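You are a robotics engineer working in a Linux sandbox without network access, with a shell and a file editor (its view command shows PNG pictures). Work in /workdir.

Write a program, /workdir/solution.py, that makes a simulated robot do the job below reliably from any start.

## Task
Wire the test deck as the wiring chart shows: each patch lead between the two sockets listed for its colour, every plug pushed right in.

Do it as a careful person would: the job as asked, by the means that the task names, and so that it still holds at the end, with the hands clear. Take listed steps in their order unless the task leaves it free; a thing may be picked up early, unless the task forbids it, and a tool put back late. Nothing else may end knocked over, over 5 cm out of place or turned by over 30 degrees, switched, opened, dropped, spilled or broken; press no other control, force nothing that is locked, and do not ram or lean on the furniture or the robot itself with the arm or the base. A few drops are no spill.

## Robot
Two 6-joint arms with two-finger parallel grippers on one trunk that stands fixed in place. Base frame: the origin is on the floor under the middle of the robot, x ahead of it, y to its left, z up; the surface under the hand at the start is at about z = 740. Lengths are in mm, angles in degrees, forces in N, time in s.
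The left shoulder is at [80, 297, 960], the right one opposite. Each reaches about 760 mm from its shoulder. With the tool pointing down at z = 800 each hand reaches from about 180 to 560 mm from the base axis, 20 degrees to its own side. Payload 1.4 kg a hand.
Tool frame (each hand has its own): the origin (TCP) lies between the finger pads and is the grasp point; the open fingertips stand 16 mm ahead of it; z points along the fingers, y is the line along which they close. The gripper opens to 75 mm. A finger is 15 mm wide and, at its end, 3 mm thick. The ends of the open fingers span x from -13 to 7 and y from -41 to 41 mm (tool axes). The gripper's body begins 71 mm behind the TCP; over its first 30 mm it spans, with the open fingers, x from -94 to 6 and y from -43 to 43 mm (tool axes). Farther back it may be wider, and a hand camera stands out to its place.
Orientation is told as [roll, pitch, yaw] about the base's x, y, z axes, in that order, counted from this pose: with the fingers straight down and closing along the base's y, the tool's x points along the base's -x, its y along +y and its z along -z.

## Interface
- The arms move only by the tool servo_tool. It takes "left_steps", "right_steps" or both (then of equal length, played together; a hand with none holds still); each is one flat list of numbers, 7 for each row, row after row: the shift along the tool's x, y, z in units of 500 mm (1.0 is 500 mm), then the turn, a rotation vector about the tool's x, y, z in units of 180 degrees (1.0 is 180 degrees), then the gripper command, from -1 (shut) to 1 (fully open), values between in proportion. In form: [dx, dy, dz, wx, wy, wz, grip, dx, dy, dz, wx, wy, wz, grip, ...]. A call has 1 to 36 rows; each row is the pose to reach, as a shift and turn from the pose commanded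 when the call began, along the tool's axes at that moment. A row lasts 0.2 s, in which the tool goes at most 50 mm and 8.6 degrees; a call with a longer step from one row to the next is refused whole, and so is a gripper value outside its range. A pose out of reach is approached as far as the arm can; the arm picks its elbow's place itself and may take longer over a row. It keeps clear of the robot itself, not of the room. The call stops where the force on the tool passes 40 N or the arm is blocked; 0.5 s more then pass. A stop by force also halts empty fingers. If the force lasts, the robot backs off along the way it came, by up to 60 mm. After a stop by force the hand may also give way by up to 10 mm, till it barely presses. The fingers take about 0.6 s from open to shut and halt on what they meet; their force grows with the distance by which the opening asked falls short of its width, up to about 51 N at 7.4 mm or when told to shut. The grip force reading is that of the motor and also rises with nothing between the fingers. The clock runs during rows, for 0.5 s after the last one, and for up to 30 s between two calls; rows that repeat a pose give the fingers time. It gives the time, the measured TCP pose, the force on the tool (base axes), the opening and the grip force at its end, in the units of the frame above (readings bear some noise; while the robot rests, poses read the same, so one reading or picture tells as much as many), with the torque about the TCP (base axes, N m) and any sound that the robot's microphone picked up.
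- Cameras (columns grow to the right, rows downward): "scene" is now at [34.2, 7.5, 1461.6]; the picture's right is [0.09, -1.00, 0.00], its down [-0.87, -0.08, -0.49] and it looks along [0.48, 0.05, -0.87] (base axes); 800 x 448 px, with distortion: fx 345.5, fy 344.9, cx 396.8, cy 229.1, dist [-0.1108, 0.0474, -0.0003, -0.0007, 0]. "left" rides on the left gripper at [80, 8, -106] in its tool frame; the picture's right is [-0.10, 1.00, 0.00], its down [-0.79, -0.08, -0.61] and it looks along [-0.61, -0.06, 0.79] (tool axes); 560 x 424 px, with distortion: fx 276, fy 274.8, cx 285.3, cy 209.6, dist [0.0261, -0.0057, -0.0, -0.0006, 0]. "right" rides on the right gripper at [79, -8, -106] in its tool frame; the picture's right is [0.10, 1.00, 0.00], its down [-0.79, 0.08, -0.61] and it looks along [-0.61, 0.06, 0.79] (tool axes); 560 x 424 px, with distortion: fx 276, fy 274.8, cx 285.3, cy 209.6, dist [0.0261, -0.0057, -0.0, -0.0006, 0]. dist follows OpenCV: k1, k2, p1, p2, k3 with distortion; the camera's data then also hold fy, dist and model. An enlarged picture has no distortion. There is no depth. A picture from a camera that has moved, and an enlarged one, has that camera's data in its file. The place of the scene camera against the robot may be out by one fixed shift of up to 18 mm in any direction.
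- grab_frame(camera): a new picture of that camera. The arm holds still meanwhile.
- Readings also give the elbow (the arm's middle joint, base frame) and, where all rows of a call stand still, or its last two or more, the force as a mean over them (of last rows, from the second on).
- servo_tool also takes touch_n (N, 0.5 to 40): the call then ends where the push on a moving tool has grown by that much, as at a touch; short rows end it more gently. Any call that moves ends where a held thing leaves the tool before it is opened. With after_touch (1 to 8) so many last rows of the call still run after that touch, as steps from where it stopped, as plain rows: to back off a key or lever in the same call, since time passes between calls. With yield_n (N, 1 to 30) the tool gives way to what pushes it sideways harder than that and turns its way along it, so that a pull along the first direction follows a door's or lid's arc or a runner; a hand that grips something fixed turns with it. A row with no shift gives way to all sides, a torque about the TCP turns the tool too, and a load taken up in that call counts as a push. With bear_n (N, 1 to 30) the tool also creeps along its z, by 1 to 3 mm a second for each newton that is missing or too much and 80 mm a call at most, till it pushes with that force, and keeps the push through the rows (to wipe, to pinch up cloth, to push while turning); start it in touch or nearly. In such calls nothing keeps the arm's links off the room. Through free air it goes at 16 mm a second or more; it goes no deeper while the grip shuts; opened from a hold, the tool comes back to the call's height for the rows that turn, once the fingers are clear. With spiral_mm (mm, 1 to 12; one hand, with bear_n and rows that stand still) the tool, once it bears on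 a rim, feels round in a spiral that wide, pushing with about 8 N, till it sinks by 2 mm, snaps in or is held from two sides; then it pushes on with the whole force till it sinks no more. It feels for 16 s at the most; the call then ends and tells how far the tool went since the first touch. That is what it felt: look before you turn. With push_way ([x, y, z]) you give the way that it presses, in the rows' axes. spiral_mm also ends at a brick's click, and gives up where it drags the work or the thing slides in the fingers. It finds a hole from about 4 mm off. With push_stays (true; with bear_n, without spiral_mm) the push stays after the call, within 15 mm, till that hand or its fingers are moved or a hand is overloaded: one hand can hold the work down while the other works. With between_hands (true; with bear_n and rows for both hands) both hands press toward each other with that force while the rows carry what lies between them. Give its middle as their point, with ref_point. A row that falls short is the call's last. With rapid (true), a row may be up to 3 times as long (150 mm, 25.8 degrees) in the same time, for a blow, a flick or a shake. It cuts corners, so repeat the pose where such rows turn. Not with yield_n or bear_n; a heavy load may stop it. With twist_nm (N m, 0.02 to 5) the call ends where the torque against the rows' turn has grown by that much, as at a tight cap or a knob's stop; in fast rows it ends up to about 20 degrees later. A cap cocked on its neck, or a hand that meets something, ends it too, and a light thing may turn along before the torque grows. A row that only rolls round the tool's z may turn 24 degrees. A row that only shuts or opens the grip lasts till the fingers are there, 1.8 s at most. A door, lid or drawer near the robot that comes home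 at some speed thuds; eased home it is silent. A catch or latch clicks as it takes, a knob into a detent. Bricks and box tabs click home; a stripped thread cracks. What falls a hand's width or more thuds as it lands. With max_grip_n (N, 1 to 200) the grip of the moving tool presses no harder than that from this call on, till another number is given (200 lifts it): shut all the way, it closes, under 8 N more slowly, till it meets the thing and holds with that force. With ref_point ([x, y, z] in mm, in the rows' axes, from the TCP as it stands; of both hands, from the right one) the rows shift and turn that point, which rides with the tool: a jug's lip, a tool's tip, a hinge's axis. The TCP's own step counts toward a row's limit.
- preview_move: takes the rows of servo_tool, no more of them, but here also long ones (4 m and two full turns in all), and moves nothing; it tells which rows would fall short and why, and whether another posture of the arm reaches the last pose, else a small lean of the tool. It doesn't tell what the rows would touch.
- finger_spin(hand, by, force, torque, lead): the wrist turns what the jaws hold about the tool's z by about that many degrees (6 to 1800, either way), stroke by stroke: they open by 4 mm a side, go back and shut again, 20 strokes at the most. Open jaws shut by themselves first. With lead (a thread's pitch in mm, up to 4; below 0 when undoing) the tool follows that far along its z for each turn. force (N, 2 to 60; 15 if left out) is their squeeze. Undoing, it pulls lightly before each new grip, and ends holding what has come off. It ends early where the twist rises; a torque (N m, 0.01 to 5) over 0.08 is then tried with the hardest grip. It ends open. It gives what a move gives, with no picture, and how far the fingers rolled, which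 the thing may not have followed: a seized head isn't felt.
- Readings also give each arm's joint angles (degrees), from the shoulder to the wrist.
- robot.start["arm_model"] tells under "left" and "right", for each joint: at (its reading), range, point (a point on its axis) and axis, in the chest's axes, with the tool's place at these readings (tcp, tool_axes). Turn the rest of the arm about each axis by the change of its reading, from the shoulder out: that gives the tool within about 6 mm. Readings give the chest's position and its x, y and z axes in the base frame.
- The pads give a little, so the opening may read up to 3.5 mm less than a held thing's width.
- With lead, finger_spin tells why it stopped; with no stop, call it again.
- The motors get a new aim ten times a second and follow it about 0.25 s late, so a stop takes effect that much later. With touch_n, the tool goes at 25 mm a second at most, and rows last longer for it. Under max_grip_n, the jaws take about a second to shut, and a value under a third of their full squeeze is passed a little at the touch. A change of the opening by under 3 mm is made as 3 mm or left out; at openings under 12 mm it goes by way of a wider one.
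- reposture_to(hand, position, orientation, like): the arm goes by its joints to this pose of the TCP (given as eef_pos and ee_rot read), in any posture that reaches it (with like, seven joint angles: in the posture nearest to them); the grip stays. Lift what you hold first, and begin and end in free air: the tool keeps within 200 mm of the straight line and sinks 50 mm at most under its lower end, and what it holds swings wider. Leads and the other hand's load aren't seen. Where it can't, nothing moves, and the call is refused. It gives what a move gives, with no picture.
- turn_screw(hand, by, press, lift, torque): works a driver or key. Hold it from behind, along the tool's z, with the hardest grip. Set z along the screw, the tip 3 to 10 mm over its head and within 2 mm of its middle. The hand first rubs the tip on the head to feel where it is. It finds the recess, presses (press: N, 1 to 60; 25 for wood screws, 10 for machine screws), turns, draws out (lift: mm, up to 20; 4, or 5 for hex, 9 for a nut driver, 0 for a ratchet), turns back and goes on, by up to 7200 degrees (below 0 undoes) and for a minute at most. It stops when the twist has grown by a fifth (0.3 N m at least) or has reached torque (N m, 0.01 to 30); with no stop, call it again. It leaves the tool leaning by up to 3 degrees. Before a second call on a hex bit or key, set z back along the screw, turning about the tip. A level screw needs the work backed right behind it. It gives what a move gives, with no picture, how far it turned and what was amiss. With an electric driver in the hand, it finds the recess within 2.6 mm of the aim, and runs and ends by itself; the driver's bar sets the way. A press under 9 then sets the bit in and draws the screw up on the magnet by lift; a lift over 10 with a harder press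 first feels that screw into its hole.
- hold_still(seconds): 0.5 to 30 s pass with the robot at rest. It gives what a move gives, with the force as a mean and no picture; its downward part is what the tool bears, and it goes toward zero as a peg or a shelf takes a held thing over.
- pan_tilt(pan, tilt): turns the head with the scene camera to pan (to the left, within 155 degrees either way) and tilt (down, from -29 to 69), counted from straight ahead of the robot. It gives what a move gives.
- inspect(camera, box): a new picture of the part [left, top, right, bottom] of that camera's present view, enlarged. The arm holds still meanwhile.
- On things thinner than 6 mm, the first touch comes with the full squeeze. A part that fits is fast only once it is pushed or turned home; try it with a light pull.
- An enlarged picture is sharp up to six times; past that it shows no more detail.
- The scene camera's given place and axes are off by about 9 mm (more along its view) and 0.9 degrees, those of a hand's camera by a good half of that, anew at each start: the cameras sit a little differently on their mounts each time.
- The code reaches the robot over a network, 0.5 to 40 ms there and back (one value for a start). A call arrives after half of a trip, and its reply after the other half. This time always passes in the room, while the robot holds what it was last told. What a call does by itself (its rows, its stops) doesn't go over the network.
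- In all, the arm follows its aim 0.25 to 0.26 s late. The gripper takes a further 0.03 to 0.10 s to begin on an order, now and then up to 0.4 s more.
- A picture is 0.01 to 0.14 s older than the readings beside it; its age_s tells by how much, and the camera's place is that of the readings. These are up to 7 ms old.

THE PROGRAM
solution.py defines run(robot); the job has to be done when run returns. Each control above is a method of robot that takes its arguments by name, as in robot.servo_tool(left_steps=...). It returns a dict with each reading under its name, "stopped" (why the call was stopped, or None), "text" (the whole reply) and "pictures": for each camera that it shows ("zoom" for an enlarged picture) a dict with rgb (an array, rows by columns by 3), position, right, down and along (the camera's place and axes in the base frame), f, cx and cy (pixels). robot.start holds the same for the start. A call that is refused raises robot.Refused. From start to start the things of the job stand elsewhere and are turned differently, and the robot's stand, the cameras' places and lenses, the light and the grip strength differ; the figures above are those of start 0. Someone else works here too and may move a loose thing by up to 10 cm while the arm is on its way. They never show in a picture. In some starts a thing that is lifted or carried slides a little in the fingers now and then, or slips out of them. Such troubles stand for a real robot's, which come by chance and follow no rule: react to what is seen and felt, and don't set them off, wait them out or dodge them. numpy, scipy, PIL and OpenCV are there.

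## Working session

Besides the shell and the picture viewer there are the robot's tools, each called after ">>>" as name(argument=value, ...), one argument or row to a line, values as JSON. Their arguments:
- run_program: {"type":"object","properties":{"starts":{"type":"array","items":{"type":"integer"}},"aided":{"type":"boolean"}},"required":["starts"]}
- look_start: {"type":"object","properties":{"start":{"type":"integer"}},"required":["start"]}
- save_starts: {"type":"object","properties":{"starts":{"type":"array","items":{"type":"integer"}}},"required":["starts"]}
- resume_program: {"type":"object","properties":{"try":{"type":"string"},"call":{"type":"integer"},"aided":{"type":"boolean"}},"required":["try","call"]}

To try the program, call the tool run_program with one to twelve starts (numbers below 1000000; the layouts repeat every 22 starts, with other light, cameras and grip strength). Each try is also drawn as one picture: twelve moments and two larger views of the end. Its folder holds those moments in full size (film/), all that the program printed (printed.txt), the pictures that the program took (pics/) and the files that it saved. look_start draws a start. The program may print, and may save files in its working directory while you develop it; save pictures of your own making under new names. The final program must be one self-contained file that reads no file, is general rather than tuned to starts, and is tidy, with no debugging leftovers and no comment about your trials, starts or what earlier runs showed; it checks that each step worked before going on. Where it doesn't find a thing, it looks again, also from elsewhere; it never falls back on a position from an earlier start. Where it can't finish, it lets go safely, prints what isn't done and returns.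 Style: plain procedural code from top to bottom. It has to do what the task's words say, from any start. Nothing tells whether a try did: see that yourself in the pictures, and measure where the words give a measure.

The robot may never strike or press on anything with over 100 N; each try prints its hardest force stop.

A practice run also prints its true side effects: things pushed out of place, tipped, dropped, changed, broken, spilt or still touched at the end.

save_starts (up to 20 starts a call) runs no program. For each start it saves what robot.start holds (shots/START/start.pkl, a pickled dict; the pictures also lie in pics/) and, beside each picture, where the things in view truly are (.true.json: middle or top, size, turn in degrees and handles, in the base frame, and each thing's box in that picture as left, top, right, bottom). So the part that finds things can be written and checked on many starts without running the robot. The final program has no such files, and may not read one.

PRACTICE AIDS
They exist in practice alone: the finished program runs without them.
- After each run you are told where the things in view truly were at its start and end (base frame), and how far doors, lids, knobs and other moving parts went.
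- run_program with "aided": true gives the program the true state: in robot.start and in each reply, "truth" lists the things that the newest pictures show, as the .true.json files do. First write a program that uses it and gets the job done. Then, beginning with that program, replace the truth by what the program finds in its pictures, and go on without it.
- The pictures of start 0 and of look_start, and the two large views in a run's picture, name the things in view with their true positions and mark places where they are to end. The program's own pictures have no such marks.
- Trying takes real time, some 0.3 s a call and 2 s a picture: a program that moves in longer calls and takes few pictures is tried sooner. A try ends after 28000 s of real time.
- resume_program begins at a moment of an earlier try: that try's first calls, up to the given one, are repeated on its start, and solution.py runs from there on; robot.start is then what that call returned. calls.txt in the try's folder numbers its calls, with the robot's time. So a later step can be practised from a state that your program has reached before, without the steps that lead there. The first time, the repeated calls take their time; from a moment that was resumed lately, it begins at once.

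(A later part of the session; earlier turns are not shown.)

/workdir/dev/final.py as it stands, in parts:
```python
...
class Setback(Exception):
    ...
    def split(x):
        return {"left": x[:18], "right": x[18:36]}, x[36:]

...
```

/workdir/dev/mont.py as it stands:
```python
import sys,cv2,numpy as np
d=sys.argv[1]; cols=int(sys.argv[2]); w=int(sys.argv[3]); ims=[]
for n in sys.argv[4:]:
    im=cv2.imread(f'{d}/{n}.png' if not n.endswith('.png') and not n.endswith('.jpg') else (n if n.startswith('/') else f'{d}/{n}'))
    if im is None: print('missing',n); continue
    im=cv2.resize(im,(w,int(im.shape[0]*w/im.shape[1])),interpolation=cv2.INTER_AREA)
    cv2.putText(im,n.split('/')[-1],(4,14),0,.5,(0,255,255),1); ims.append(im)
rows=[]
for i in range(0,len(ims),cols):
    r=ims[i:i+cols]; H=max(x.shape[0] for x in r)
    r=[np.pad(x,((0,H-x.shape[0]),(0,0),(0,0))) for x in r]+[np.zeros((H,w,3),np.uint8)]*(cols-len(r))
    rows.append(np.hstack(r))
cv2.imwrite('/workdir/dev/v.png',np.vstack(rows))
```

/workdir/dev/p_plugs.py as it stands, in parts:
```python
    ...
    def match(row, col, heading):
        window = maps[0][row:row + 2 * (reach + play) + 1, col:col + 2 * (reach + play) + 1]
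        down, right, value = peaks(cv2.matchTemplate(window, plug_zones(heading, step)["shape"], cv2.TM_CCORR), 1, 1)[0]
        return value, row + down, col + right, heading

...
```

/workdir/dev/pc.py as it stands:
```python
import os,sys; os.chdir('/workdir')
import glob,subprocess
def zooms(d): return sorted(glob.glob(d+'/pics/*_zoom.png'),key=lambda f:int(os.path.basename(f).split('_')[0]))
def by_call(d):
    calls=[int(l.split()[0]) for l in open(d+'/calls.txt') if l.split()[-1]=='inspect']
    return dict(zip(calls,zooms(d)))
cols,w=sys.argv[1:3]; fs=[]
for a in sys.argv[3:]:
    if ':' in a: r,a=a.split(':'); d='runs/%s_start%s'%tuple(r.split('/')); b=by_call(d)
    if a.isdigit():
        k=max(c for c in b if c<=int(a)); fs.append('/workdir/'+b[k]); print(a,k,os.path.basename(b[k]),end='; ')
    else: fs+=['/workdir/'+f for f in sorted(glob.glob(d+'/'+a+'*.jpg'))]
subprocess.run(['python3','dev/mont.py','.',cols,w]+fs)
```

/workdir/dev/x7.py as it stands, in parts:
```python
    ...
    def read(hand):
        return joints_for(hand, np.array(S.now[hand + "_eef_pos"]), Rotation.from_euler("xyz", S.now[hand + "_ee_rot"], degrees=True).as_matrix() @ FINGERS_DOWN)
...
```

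View /workdir/dev/z104.png

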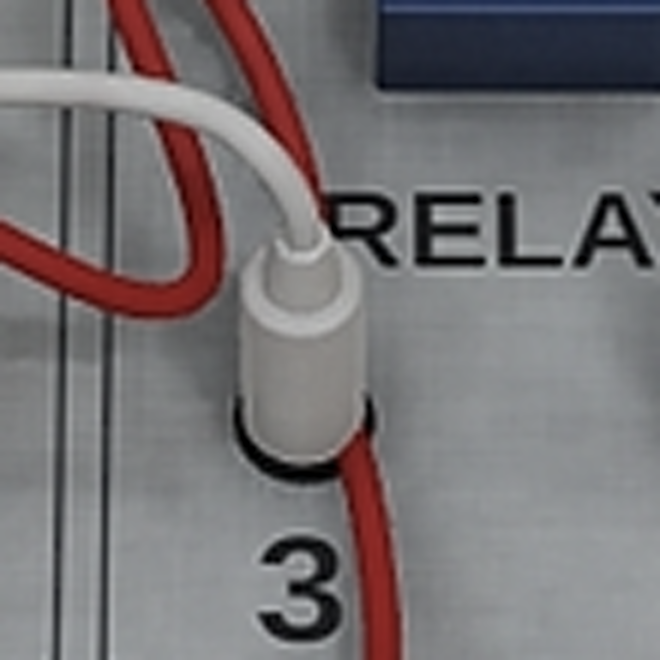

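View /workdir/runs/040_start104/film.png

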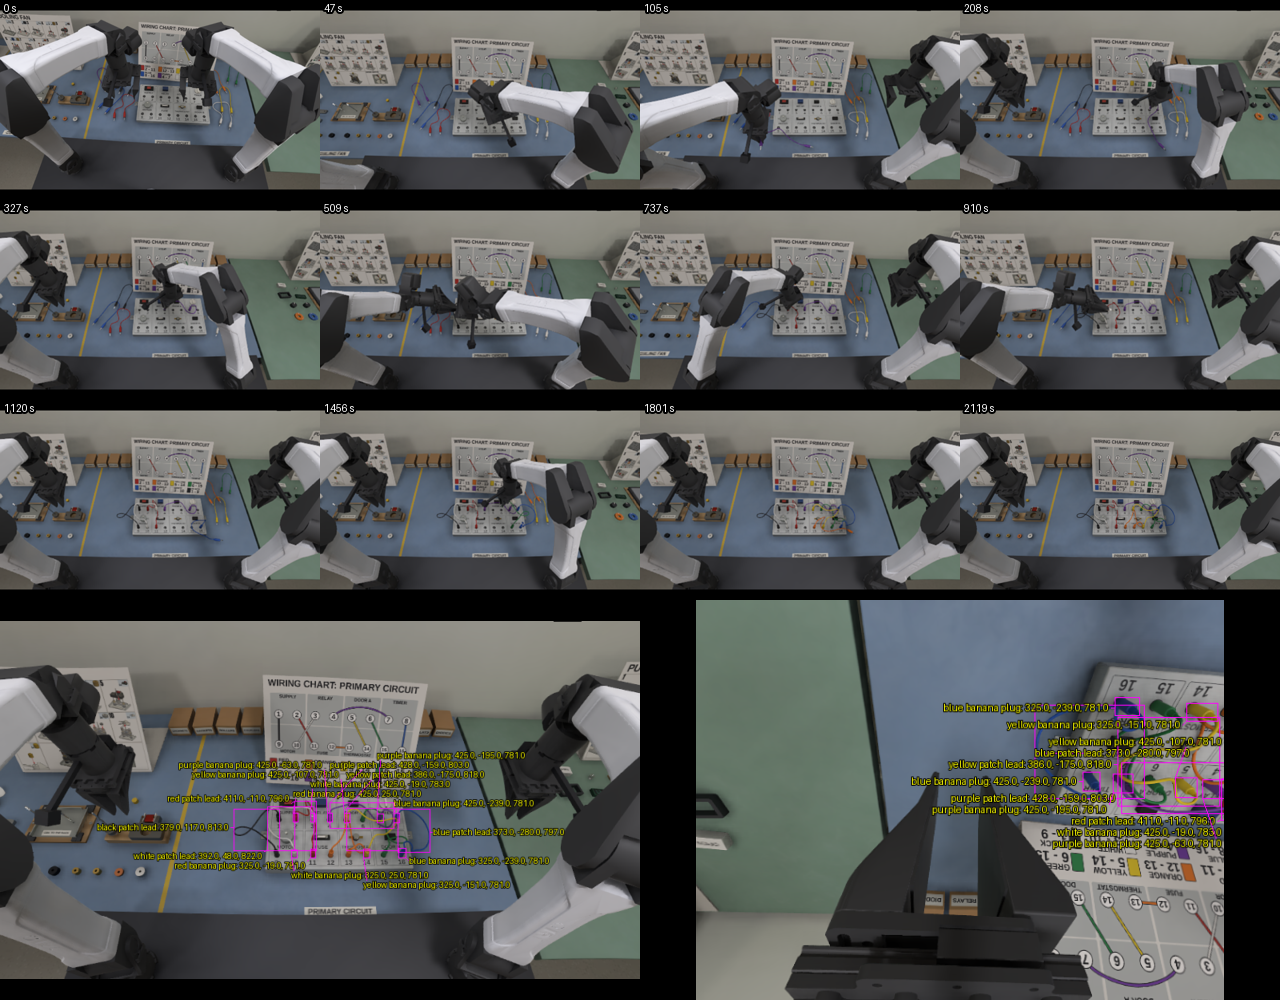

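```bash
cd /workdir && sed -n '532,549p' runs/040_start104/calls.txt | awk '{printf "%s:%s ",$1,$2}'; echo; cat > dev/t50.py <<'E'
import glob,re,collections,sys
import numpy as np
rows=[]
for d in sorted(glob.glob('runs/03[2-9]*')):
    try: L=open(d+'/log.txt').read().split('\n')
    except: continue
    cur=[]; col=''; st=[]
    for l in L:
        m=re.match(r'(\w+) t=',l)
        if m: col=m[1]
        if l.startswith('   aim'): cur=[]; st=[]
        m=re.match(r'   push (\d+) \[(.*?)\] \[(.*?)\] (.*)',l)
        if m: cur.append((int(m[1]),float(m[2].split()[2]),'snap' in m[4]))
        m=re.match(r'   stage #(\d+) (\S+)',l)
        if m: st.append((int(m[1]),float(m[2])))
        m=re.match(r'   (seat|stuck) #(\d+) (\S+) (\S+)',l)
        if m: rows.append((d[5:],col,m[1],int(m[2]),float(m[3]),list(cur),list(st)))
if __name__=='__main__':
    seats=[r for r in rows if r[2]=='seat']
    print(len(seats),collections.Counter((next((i for i,p in enumerate(r[5]) if p[2]),-1)) for r in seats))
    print(collections.Counter(r[4] for r in seats))
    for r in rows:
        k=next((i for i,p in enumerate(r[5]) if p[2]),-1)
        if r[2]=='seat' and (k>=2 or r[4]>782) or r[2]=='stuck' and min(p[1] for p in r[5])<-7:
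            print(r[0],r[1],r[2],r[3],r[4],' '.join('%d:%.1f%s'%(f,z,'*'*s) for f,z,s in r[5]),[z for _,z in r[6]])
E
python3 dev/t50.py
```

```text
532:914.5 533:914.6 534:915.9 535:918.4 536:921.8 537:924.5 538:927.2 539:931.6 540:934.3 541:938.6 542:941.3 543:945.7 544:948.4 545:951.1 546:952.5 547:954.6 548:957.5 549:957.5 
421 Counter({1: 274, 2: 76, 0: 28, 4: 19, 3: 14, 6: 10})
Counter({781.0: 248, -1.0: 162, 782.0: 10, 783.0: 1})
037_start53 red seat 289 781.0 14:-10.7 23:-13.5 10:-18.3* 2:-17.2 [787.0]
037_start53 white stuck 404 783.0 14:-10.1 23:-13.2 10:-14.2 23:-15.9 14:-16.1 27:-17.8 20:-18.5 [786.0, 784.0, 783.0]
037_start53 white seat 429 781.0 14:-9.5 23:-13.1 10:-14.8 23:-18.0* 2:-15.6 [786.0]
037_start53 purple seat 613 781.0 14:-11.4 23:-14.7 10:-18.1* 2:-16.9 [785.0]
037_start53 blue seat 692 781.0 14:-9.8 23:-13.0 10:-16.5* 2:-16.1 [785.0]
037_start53 blue seat 742 781.0 14:-9.4 23:-10.9 10:-17.0* 2:-16.1 [788.0]
037_start53 green seat 854 -1.0 14:-10.8 23:-13.5 10:-17.7* 2:-16.6 [-1.0]
037_start53 orange seat 1029 -1.0 14:-11.0 23:-13.5 10:-17.6* 2:-16.9 [-1.0]
037_start54 purple seat 219 781.0 14:-12.7 23:-18.1 10:-19.1* 2:-18.2 [783.0]
037_start55 purple seat 127 781.0 14:-10.5 23:-13.8 10:-16.2 23:-18.4 14:-20.8 27:-23.2 20:-28.4* 2:-25.2 [787.0, 785.0, 784.0]
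037_start55 green seat 977 -1.0 14:-12.0 23:-16.6 10:-20.6* 2:-19.6 [-1.0]
037_start56 purple seat 169 781.0 14:-12.1 23:-17.1 10:-19.7* 2:-19.2 [783.0]
037_start56 red seat 385 781.0 14:-9.7 23:-11.8 10:-18.4* 2:-18.0 [788.0]
037_start56 black seat 501 -1.0 14:-10.3 23:-13.9 10:-16.1 23:-19.3* 2:-17.2 [-1.0]
037_start56 yellow seat 704 781.0 14:-9.7 23:-13.4 10:-18.6* 2:-18.0 [785.0]
037_start56 blue seat 927 781.0 14:-10.7 23:-13.7 10:-18.3* 2:-17.6 [785.0]
037_start56 green seat 998 -1.0 14:-10.1 23:-12.4 10:-18.1* 2:-17.6 [-1.0]
037_start56 orange seat 1240 -1.0 14:-8.4 23:-9.2 10:-14.0 23:-19.1* 2:-17.2 [-1.0]
037_start57 red seat 423 781.0 14:-10.0 23:-14.3 10:-18.5* 2:-17.8 [785.0]
037_start57 orange stuck 1098 -1.0 14:-23.2 []
037_start57 orange seat 1310 -1.0 14:-9.8 23:-13.7 10:-14.8 23:-17.3 14:-19.5* 2:-18.2 [-1.0, -1.0]
037_start60 red seat 459 781.0 14:-10.5 23:-13.5 10:-17.3* 2:-17.0 [785.0]
037_start60 white seat 670 783.0 14:-10.7 23:-13.6 10:-16.3* 2:-15.9 [785.0]
037_start61 purple seat 176 781.0 14:-12.6 23:-16.3 10:-16.2 23:-18.2 14:-19.8 27:-21.8 20:-24.8* 2:-21.4 [786.0, 785.0, 783.0]
037_start61 black seat 326 -1.0 14:-11.3 23:-15.1 10:-15.1 23:-17.0 14:-18.1* 2:-17.2 [-1.0, -1.0]
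037_start61 green seat 722 -1.0 14:-10.1 23:-15.5 10:-17.7* 2:-16.6 [-1.0]
037_start61 yellow seat 780 782.0 14:-9.6 23:-13.4 10:-17.0* 2:-16.1 [785.0]
037_start61 yellow seat 847 781.0 14:-12.2 23:-15.2 10:-18.3* 2:-17.1 [785.0]
037_start63 purple seat 222 781.0 14:-12.7 23:-16.1 10:-19.3* 2:-18.6 [785.0]
037_start63 red seat 350 781.0 14:-10.3 23:-11.0 10:-19.1* 2:-18.6 [788.0]
037_start63 black stuck 441 -1.0 14:-10.2 23:-11.4 10:-13.6 23:-14.1 14:-15.1 27:-15.6 20:-16.2 [-1.0, -1.0, -1.0]
037_start63 black seat 533 -1.0 14:-10.9 23:-13.2 10:-19.5* 2:-19.0 [-1.0]
037_start63 green stuck 800 -1.0 14:-14.0 23:-16.3 10:-16.0 23:-17.1 14:-16.7 27:-18.0 20:-18.0 [-1.0, -1.0, -1.0]
037_start63 blue seat 1038 781.0 14:-11.0 23:-16.1 10:-17.8* 2:-17.2 [783.0]
037_start63 blue seat 1087 781.0 14:-11.6 23:-14.7 10:-15.6 23:-19.5* 2:-17.2 [785.0]
037_start63 orange seat 1227 -1.0 14:-11.3 23:-13.7 10:-16.0 23:-17.7 14:-20.2* 2:-20.0 [-1.0, -1.0]
037_start68 red stuck 362 783.0 14:-11.7 23:-16.2 10:-16.2 23:-17.9 14:-18.9 27:-20.7 20:-22.9 [784.0, 783.0, 783.0]
037_start68 red stuck 390 783.0 14:-13.0 23:-16.7 10:-16.5 23:-18.1 14:-18.6 27:-20.7 20:-21.5 [784.0, 783.0, 783.0]
037_start68 white stuck 862 783.0 14:-13.9 23:-15.8 10:-15.5 23:-16.5 14:-17.2 27:-18.5 20:-20.0 [783.0, 783.0, 783.0]
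037_start68 blue seat 1084 781.0 14:-10.5 23:-14.7 10:-18.8* 2:-17.6 [785.0]
037_start68 green seat 1157 -1.0 14:-8.5 23:-9.7 10:-17.0* 2:-16.2 [-1.0]
037_start68 yellow seat 1340 781.0 14:-11.2 23:-14.0 10:-14.7 23:-17.7 14:-20.8* 2:-18.9 [787.0, 784.0]
037_start69 red seat 283 781.0 14:-9.5 23:-11.0 10:-13.9 23:-14.5 14:-17.1 27:-18.3 20:-22.9* 2:-21.8 [787.0, 785.0, 783.0]
037_start69 green seat 733 -1.0 14:-11.4 23:-14.5 10:-18.6* 2:-17.4 [-1.0]
037_start69 orange seat 1067 -1.0 14:-9.7 23:-12.4 10:-18.0* 2:-17.7 [-1.0]
037_start71 red seat 289 781.0 14:-10.1 23:-13.1 10:-14.6 23:-19.0* 2:-17.5 [786.0]
037_start71 white seat 478 781.0 14:-9.2 23:-11.0 10:-13.3 23:-17.6* 2:-16.4 [787.0]
037_start71 orange stuck 947 -1.0 14:-9.9 23:-13.3 10:-15.2 23:-16.1 14:-17.3 27:-18.5 20:-20.0 [-1.0, -1.0, -1.0]
037_start71 orange seat 1010 -1.0 14:-9.5 23:-12.6 10:-14.0 23:-17.9* 2:-16.5 [-1.0]
037_start72 red seat 109 781.0 14:-9.8 23:-11.2 10:-17.3* 2:-16.8 [786.0]
037_start72 red seat 164 781.0 14:-9.5 23:-12.3 10:-14.2 23:-17.4* 2:-15.7 [785.0]
037_start72 black seat 277 -1.0 14:-9.4 23:-10.6 10:-17.6* 2:-17.1 [-1.0]
037_start72 white seat 401 781.0 14:-11.6 23:-15.8 10:-17.2* 2:-16.6 [783.0]
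037_start72 yellow seat 905 781.0 14:-10.0 23:-15.6 10:-17.0* 2:-15.9 [783.0]
038_start73 red seat 250 781.0 14:-9.4 23:-11.0 10:-17.3* 22:-18.7 2:-16.7 [787.0]
038_start73 red seat 305 781.0 14:-11.9 23:-16.0 10:-17.5* 22:-18.9 2:-16.9 [783.0]
038_start73 black seat 393 -1.0 14:-10.4 23:-12.7 10:-13.9 23:-18.7* 22:-18.8 2:-17.2 [-1.0]
038_start73 black seat 444 -1.0 14:-9.6 23:-11.3 10:-15.2 23:-16.6 14:-20.7* 22:-21.7 2:-19.5 [-1.0, -1.0]
038_start73 green seat 908 -1.0 14:-11.3 23:-17.3 10:-17.7* 22:-19.8 2:-16.5 [-1.0]
038_start73 yellow seat 965 781.0 14:-11.9 23:-13.2 10:-18.6* 22:-20.2 2:-17.2 [788.0]
038_start73 yellow seat 1017 782.0 14:-11.2 23:-15.2 10:-14.9 23:-17.2 14:-18.7* 22:-20.4 2:-17.0 [786.0, 784.0]
038_start73 orange seat 1126 -1.0 14:-12.4 23:-15.9 10:-14.9 23:-19.3* 22:-19.3 2:-16.3 [-1.0]
038_start74 red seat 115 781.0 14:-9.7 23:-11.7 10:-14.2 23:-15.3 14:-18.5 27:-19.4 20:-24.7* 22:-24.8 2:-24.3 [786.0, 785.0, 783.0]
038_start74 red stuck 172 783.0 14:-13.3 23:-16.1 10:-17.0 23:-18.0 14:-19.1 27:-19.8 20:-22.4 [783.0, 783.0, 783.0]
038_start74 black seat 270 -1.0 14:-9.3 23:-10.2 10:-13.5 23:-14.0 14:-15.6 27:-16.8 20:-22.7* 22:-22.8 2:-22.1 [-1.0, -1.0, -1.0]
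038_start74 black seat 323 -1.0 14:-9.9 23:-12.6 10:-16.5 23:-17.2 14:-20.4* 22:-20.9 2:-19.8 [-1.0, -1.0]
038_start78 red seat 319 781.0 14:-8.8 23:-10.1 10:-18.4* 22:-19.4 2:-17.9 [789.0]
038_start78 black seat 449 -1.0 14:-10.3 23:-11.9 10:-18.8* 22:-20.0 2:-18.3 [-1.0]
038_start78 yellow seat 637 781.0 14:-10.2 23:-13.4 10:-17.8* 22:-18.9 2:-17.5 [785.0]
038_start78 blue seat 824 781.0 14:-9.9 23:-12.8 10:-18.2* 22:-19.6 2:-17.9 [786.0]
038_start78 green seat 899 -1.0 14:-9.7 23:-12.4 10:-18.5* 22:-19.3 2:-18.0 [-1.0]
038_start80 purple seat 172 781.0 14:-10.7 23:-15.0 10:-18.1* 22:-19.3 2:-17.2 [785.0]
038_start80 red seat 284 781.0 14:-9.1 23:-10.3 10:-16.5* 22:-17.7 2:-16.4 [788.0]
038_start80 red seat 332 781.0 14:-9.8 23:-11.5 10:-18.0* 22:-19.2 2:-17.1 [787.0]
038_start80 blue seat 462 781.0 14:-10.0 23:-11.5 10:-17.3* 22:-18.9 2:-16.6 [788.0]
038_start80 black stuck 532 -1.0 14:-9.0 23:-9.8 10:-13.4 23:-14.2 14:-16.1 27:-17.2 20:-19.2 [-1.0, -1.0, -1.0]
038_start80 black seat 561 -1.0 14:-10.7 23:-14.4 10:-14.5 23:-15.2 14:-17.2* 22:-17.6 2:-16.2 [-1.0, -1.0]
038_start80 black seat 617 -1.0 14:-10.2 23:-11.8 10:-13.6 23:-14.7 14:-18.0 27:-19.3 20:-22.3* 22:-22.6 2:-20.7 [-1.0, -1.0, -1.0]
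038_start80 yellow seat 988 781.0 14:-9.5 23:-11.4 10:-18.3* 22:-20.3 2:-17.5 [790.0]
038_start80 orange seat 1095 -1.0 14:-10.4 23:-14.8 10:-17.3* 22:-18.4 2:-16.3 [-1.0]
038_start80 orange seat 1151 -1.0 14:-10.9 23:-15.8 10:-15.0 23:-16.6 14:-16.3 27:-18.0 20:-18.2* 22:-18.3 2:-15.5 [-1.0, -1.0, -1.0]
038_start81 white seat 577 781.0 14:-7.9 23:-8.6 10:-12.3 23:-13.7 14:-15.3 27:-16.9 20:-21.2* 22:-21.5 2:-19.6 [789.0, 786.0, 784.0]
038_start84 purple seat 142 781.0 14:-10.2 23:-11.3 10:-15.8 23:-17.4 14:-20.8* 22:-21.7 2:-19.4 [788.0, 784.0]
038_start84 purple seat 182 781.0 14:-10.8 23:-15.7 10:-16.4* 22:-18.0 2:-16.0 [783.0]
038_start84 black seat 345 -1.0 14:-10.1 23:-11.3 10:-13.8 23:-15.8 14:-18.6* 22:-19.4 2:-18.0 [-1.0, -1.0]
038_start84 red seat 403 781.0 14:-10.6 23:-13.9 10:-15.9* 22:-17.7 2:-16.3 [784.0]
038_start84 red seat 457 781.0 14:-10.2 23:-12.5 10:-13.2 23:-16.3* 22:-18.4 2:-16.7 [786.0]
038_start84 white seat 520 781.0 14:-10.2 23:-12.5 10:-16.2* 22:-17.1 2:-15.9 [785.0]
038_start84 yellow seat 966 781.0 14:-10.2 23:-16.5 10:-17.0* 22:-18.8 2:-16.1 [783.0]
038_start84 yellow seat 1050 782.0 14:-12.7 23:-15.6 10:-16.4 23:-20.2* 22:-21.4 2:-17.9 [787.0]
038_start84 orange seat 1138 -1.0 14:-10.7 23:-12.6 10:-16.9* 22:-18.1 2:-16.7 [-1.0]
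038_start84 orange seat 1204 -1.0 14:-9.7 23:-11.4 10:-14.5 23:-15.7 14:-16.5 27:-17.5 20:-19.0* 22:-19.2 2:-17.9 [-1.0, -1.0, -1.0]
038_start86 purple seat 140 781.0 14:-10.7 23:-13.9 10:-14.2 23:-18.8* 22:-19.2 2:-15.9 [785.0]
038_start86 black seat 313 -1.0 14:-10.3 23:-13.3 10:-16.2 23:-19.1 14:-20.3* 22:-21.6 2:-19.1 [-1.0, -1.0]
038_start86 red seat 419 781.0 14:-10.4 23:-12.2 10:-20.4* 22:-21.8 2:-19.5 [789.0]
038_start86 blue seat 674 781.0 14:-11.3 23:-14.5 10:-16.4 23:-18.3 14:-21.2* 22:-22.2 2:-19.4 [786.0, 784.0]
038_start86 yellow seat 850 781.0 14:-11.0 23:-14.6 10:-18.2* 22:-19.8 2:-17.4 [785.0]
038_start86 yellow stuck 915 783.0 14:-11.7 23:-15.7 10:-15.7 23:-18.0 14:-18.1 27:-20.5 20:-21.3 [785.0, 784.0, 783.0]
038_start86 orange seat 1024 -1.0 14:-11.4 23:-15.0 10:-19.2* 22:-20.6 2:-18.1 [-1.0]
038_start86 orange seat 1062 -1.0 14:-9.5 23:-11.1 10:-17.7* 22:-19.3 2:-16.9 [-1.0]
038_start86 orange seat 1116 -1.0 14:-11.1 23:-14.0 10:-16.9 23:-19.0 14:-21.5* 22:-22.5 2:-19.8 [-1.0, -1.0]
038_start87 purple seat 234 781.0 14:-10.8 23:-15.5 10:-19.0* 22:-20.3 2:-18.1 [785.0]
038_start87 red seat 291 782.0 14:-9.8 23:-14.1 10:-16.6* 22:-17.8 2:-17.4 [783.0]
038_start87 black seat 463 -1.0 14:-10.0 23:-12.5 10:-15.1 23:-17.2 14:-19.7* 22:-20.2 2:-19.1 [-1.0, -1.0]
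038_start87 green seat 1239 -1.0 14:-11.4 23:-15.2 10:-18.8* 22:-20.0 2:-18.0 [-1.0]
038_start88 blue seat 1036 781.0 14:-11.6 23:-15.0 10:-18.5* 22:-20.1 2:-17.9 [785.0]
038_start89 black seat 299 -1.0 14:-10.6 23:-12.2 10:-16.9* 22:-17.9 2:-16.7 [-1.0]
038_start89 red seat 356 781.0 14:-10.0 23:-12.3 10:-16.0* 22:-17.3 2:-16.2 [785.0]
038_start89 red seat 405 781.0 14:-11.6 23:-14.5 10:-16.8* 22:-17.8 2:-16.4 [783.0]
038_start89 white seat 487 781.0 14:-10.0 23:-14.1 10:-16.3* 22:-16.9 2:-16.2 [783.0]
038_start89 white seat 546 781.0 14:-9.4 23:-11.4 10:-13.6 23:-14.5 14:-17.9 27:-19.1 20:-21.6* 22:-21.8 2:-20.2 [786.0, 785.0, 783.0]
038_start89 blue seat 635 781.0 14:-10.5 23:-12.7 10:-15.0* 22:-16.5 2:-15.1 [785.0]
038_start89 green seat 749 -1.0 14:-10.8 23:-14.6 10:-16.7* 22:-17.4 2:-16.1 [-1.0]
038_start89 green seat 804 -1.0 14:-9.8 23:-12.7 10:-14.8 23:-16.2 14:-18.3* 22:-19.3 2:-17.2 [-1.0, -1.0]
038_start89 orange seat 1065 -1.0 14:-10.9 23:-15.4 10:-17.3* 22:-18.4 2:-16.8 [-1.0]
038_start89 orange seat 1113 -1.0 14:-11.0 23:-14.8 10:-17.1* 22:-18.0 2:-16.5 [-1.0]
038_start90 red stuck 412 783.0 14:-10.9 23:-13.0 10:-13.9 23:-16.3 14:-16.6 27:-18.4 20:-18.9 [787.0, 784.0, 783.0]
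038_start90 green seat 995 -1.0 14:-10.2 23:-13.3 10:-16.5* 22:-17.5 2:-15.9 [-1.0]
038_start90 green seat 1043 -1.0 14:-11.3 23:-16.1 10:-17.4* 22:-18.9 2:-16.7 [-1.0]
038_start90 yellow seat 1111 781.0 14:-10.5 23:-13.9 10:-17.0* 22:-18.3 2:-16.1 [785.0]
038_start90 orange seat 1344 -1.0 14:-11.1 23:-16.0 10:-17.2* 22:-18.7 2:-16.9 [-1.0]
038_start92 green seat 916 -1.0 14:-9.6 23:-11.5 10:-18.1* 22:-19.0 2:-17.3 [-1.0]
038_start92 green stuck 976 -1.0 14:-7.8 23:-9.5 10:-12.3 23:-13.7 14:-16.2 27:-17.4 20:-20.6 [-1.0, -1.0, -1.0]
038_start92 green seat 1007 -1.0 14:-10.9 23:-14.5 10:-15.3 23:-16.7 14:-19.4* 22:-20.5 2:-18.1 [-1.0, -1.0]
038_start92 yellow seat 1066 781.0 14:-9.9 23:-12.8 10:-17.8* 22:-18.8 2:-17.5 [786.0]
038_start92 yellow seat 1123 781.0 14:-10.7 23:-14.4 10:-14.8 23:-16.4 14:-20.7* 22:-21.8 2:-19.1 [786.0, 785.0]
038_start92 blue seat 1292 781.0 14:-9.8 23:-12.5 10:-18.7* 22:-20.0 2:-17.8 [786.0]
038_start92 orange seat 1626 -1.0 14:-11.9 23:-16.2 10:-16.0 23:-18.0* 22:-18.0 2:-15.2 [-1.0]
039_start74 black seat 413 -1.0 14:-9.4 23:-11.1 10:-13.8 23:-14.6 14:-20.4* 22:-20.9 2:-19.9 [-1.0, -1.0]
039_start81 purple seat 208 781.0 14:-8.4 23:-10.1 10:-16.3 23:-18.1 14:-20.4* 22:-21.7 2:-19.0 [789.0, 783.0]
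039_start81 purple seat 246 781.0 14:-10.8 23:-14.1 10:-17.0* 22:-18.7 2:-16.2 [785.0]
039_start86 purple seat 136 781.0 14:-10.7 23:-14.3 10:-16.8* 22:-18.4 2:-16.1 [785.0]
```

```bash
cd /workdir && python3 dev/pc.py 5 400 037/60:seat_0670 037/53:stuck_0404 037/68:stuck_0362 stuck_0390 stuck_0862 038/74:stuck_0172 038/86:stuck_0915 038/90:stuck_0412 038/80:stuck_0532 038/92:stuck_0976 037/63:stuck_0441 stuck_0800 037/71:stuck_0947 038/80:seat_1151 038/84:seat_1204 037/55:seat_0127 037/61:seat_0176 037/69:seat_0283 038/74:seat_0115 seat_0270 038/80:seat_0617 038/81:seat_0577 038/89:seat_0546 038/84:seat_1050 038/87:seat_0291
```

```text
(no output)
```

View /workdir/dev/v.png

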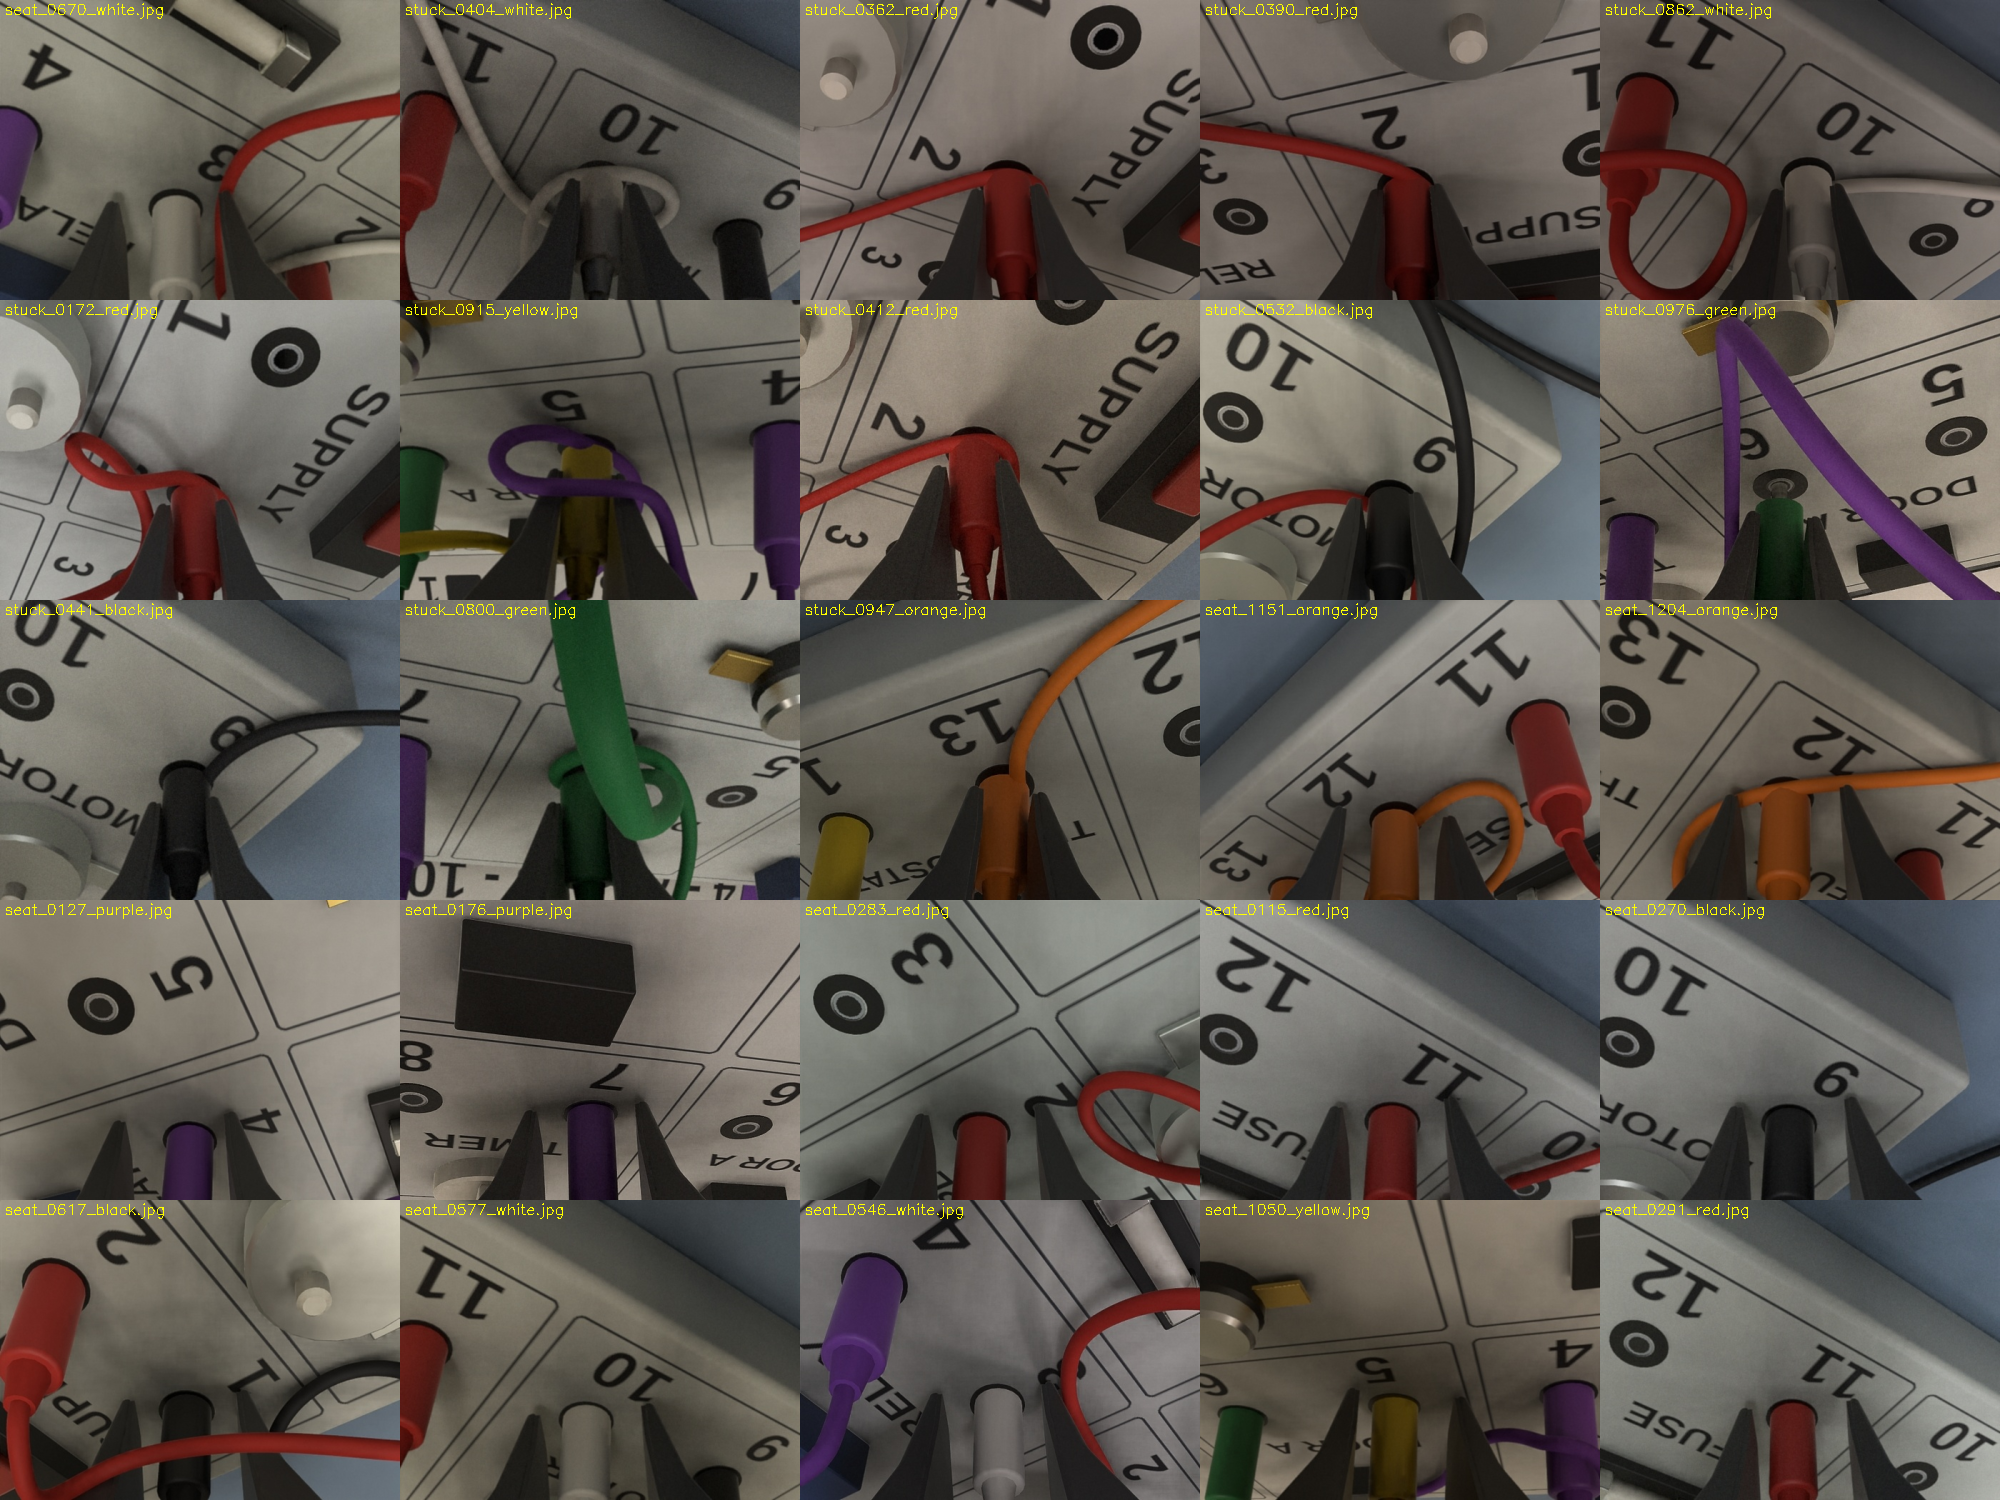

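```bash
cd /workdir && cat > dev/t51.py <<'E'
import sys; sys.argv=sys.argv[:1]
__name__='x'; exec(open('dev/t50.py').read())
import cv2
seats=[r for r in rows if r[2]=='seat']
k=lambda r:next((i for i,p in enumerate(r[5]) if p[2]),-1)
sel=sorted([r for r in seats if k(r)>=2],key=lambda r:-k(r))
ims=[]
for r in sel:
    im=cv2.imread('runs/%s/seat_%04d_%s.jpg'%(r[0],r[3],r[1])); H,W=im.shape[:2]
    im=im[int(.42*H):int(.92*H),int(.3*W):int(.7*W)]; im=cv2.resize(im,(190,178),interpolation=cv2.INTER_AREA)
    im=(255*(im/im.max())**0.7).astype(np.uint8)
    cv2.putText(im,'%s/%s %d k%d %d'%(r[0][1:3],r[0][-2:],r[3],k(r),r[4]%100 if r[4]>0 else 0),(2,12),0,.42,(0,255,255),1); ims.append(im)
print(len(ims),H,W)
ims+=[ims[0]*0]*(-len(ims)%60)
for p in range(len(ims)//60):
    cv2.imwrite('dev/seats%d.png'%p,np.vstack([np.hstack(ims[60*p+10*i:60*p+10*i+10]) for i in range(6)]))
E
python3 dev/t51.py
```

```text
119 420 560
```

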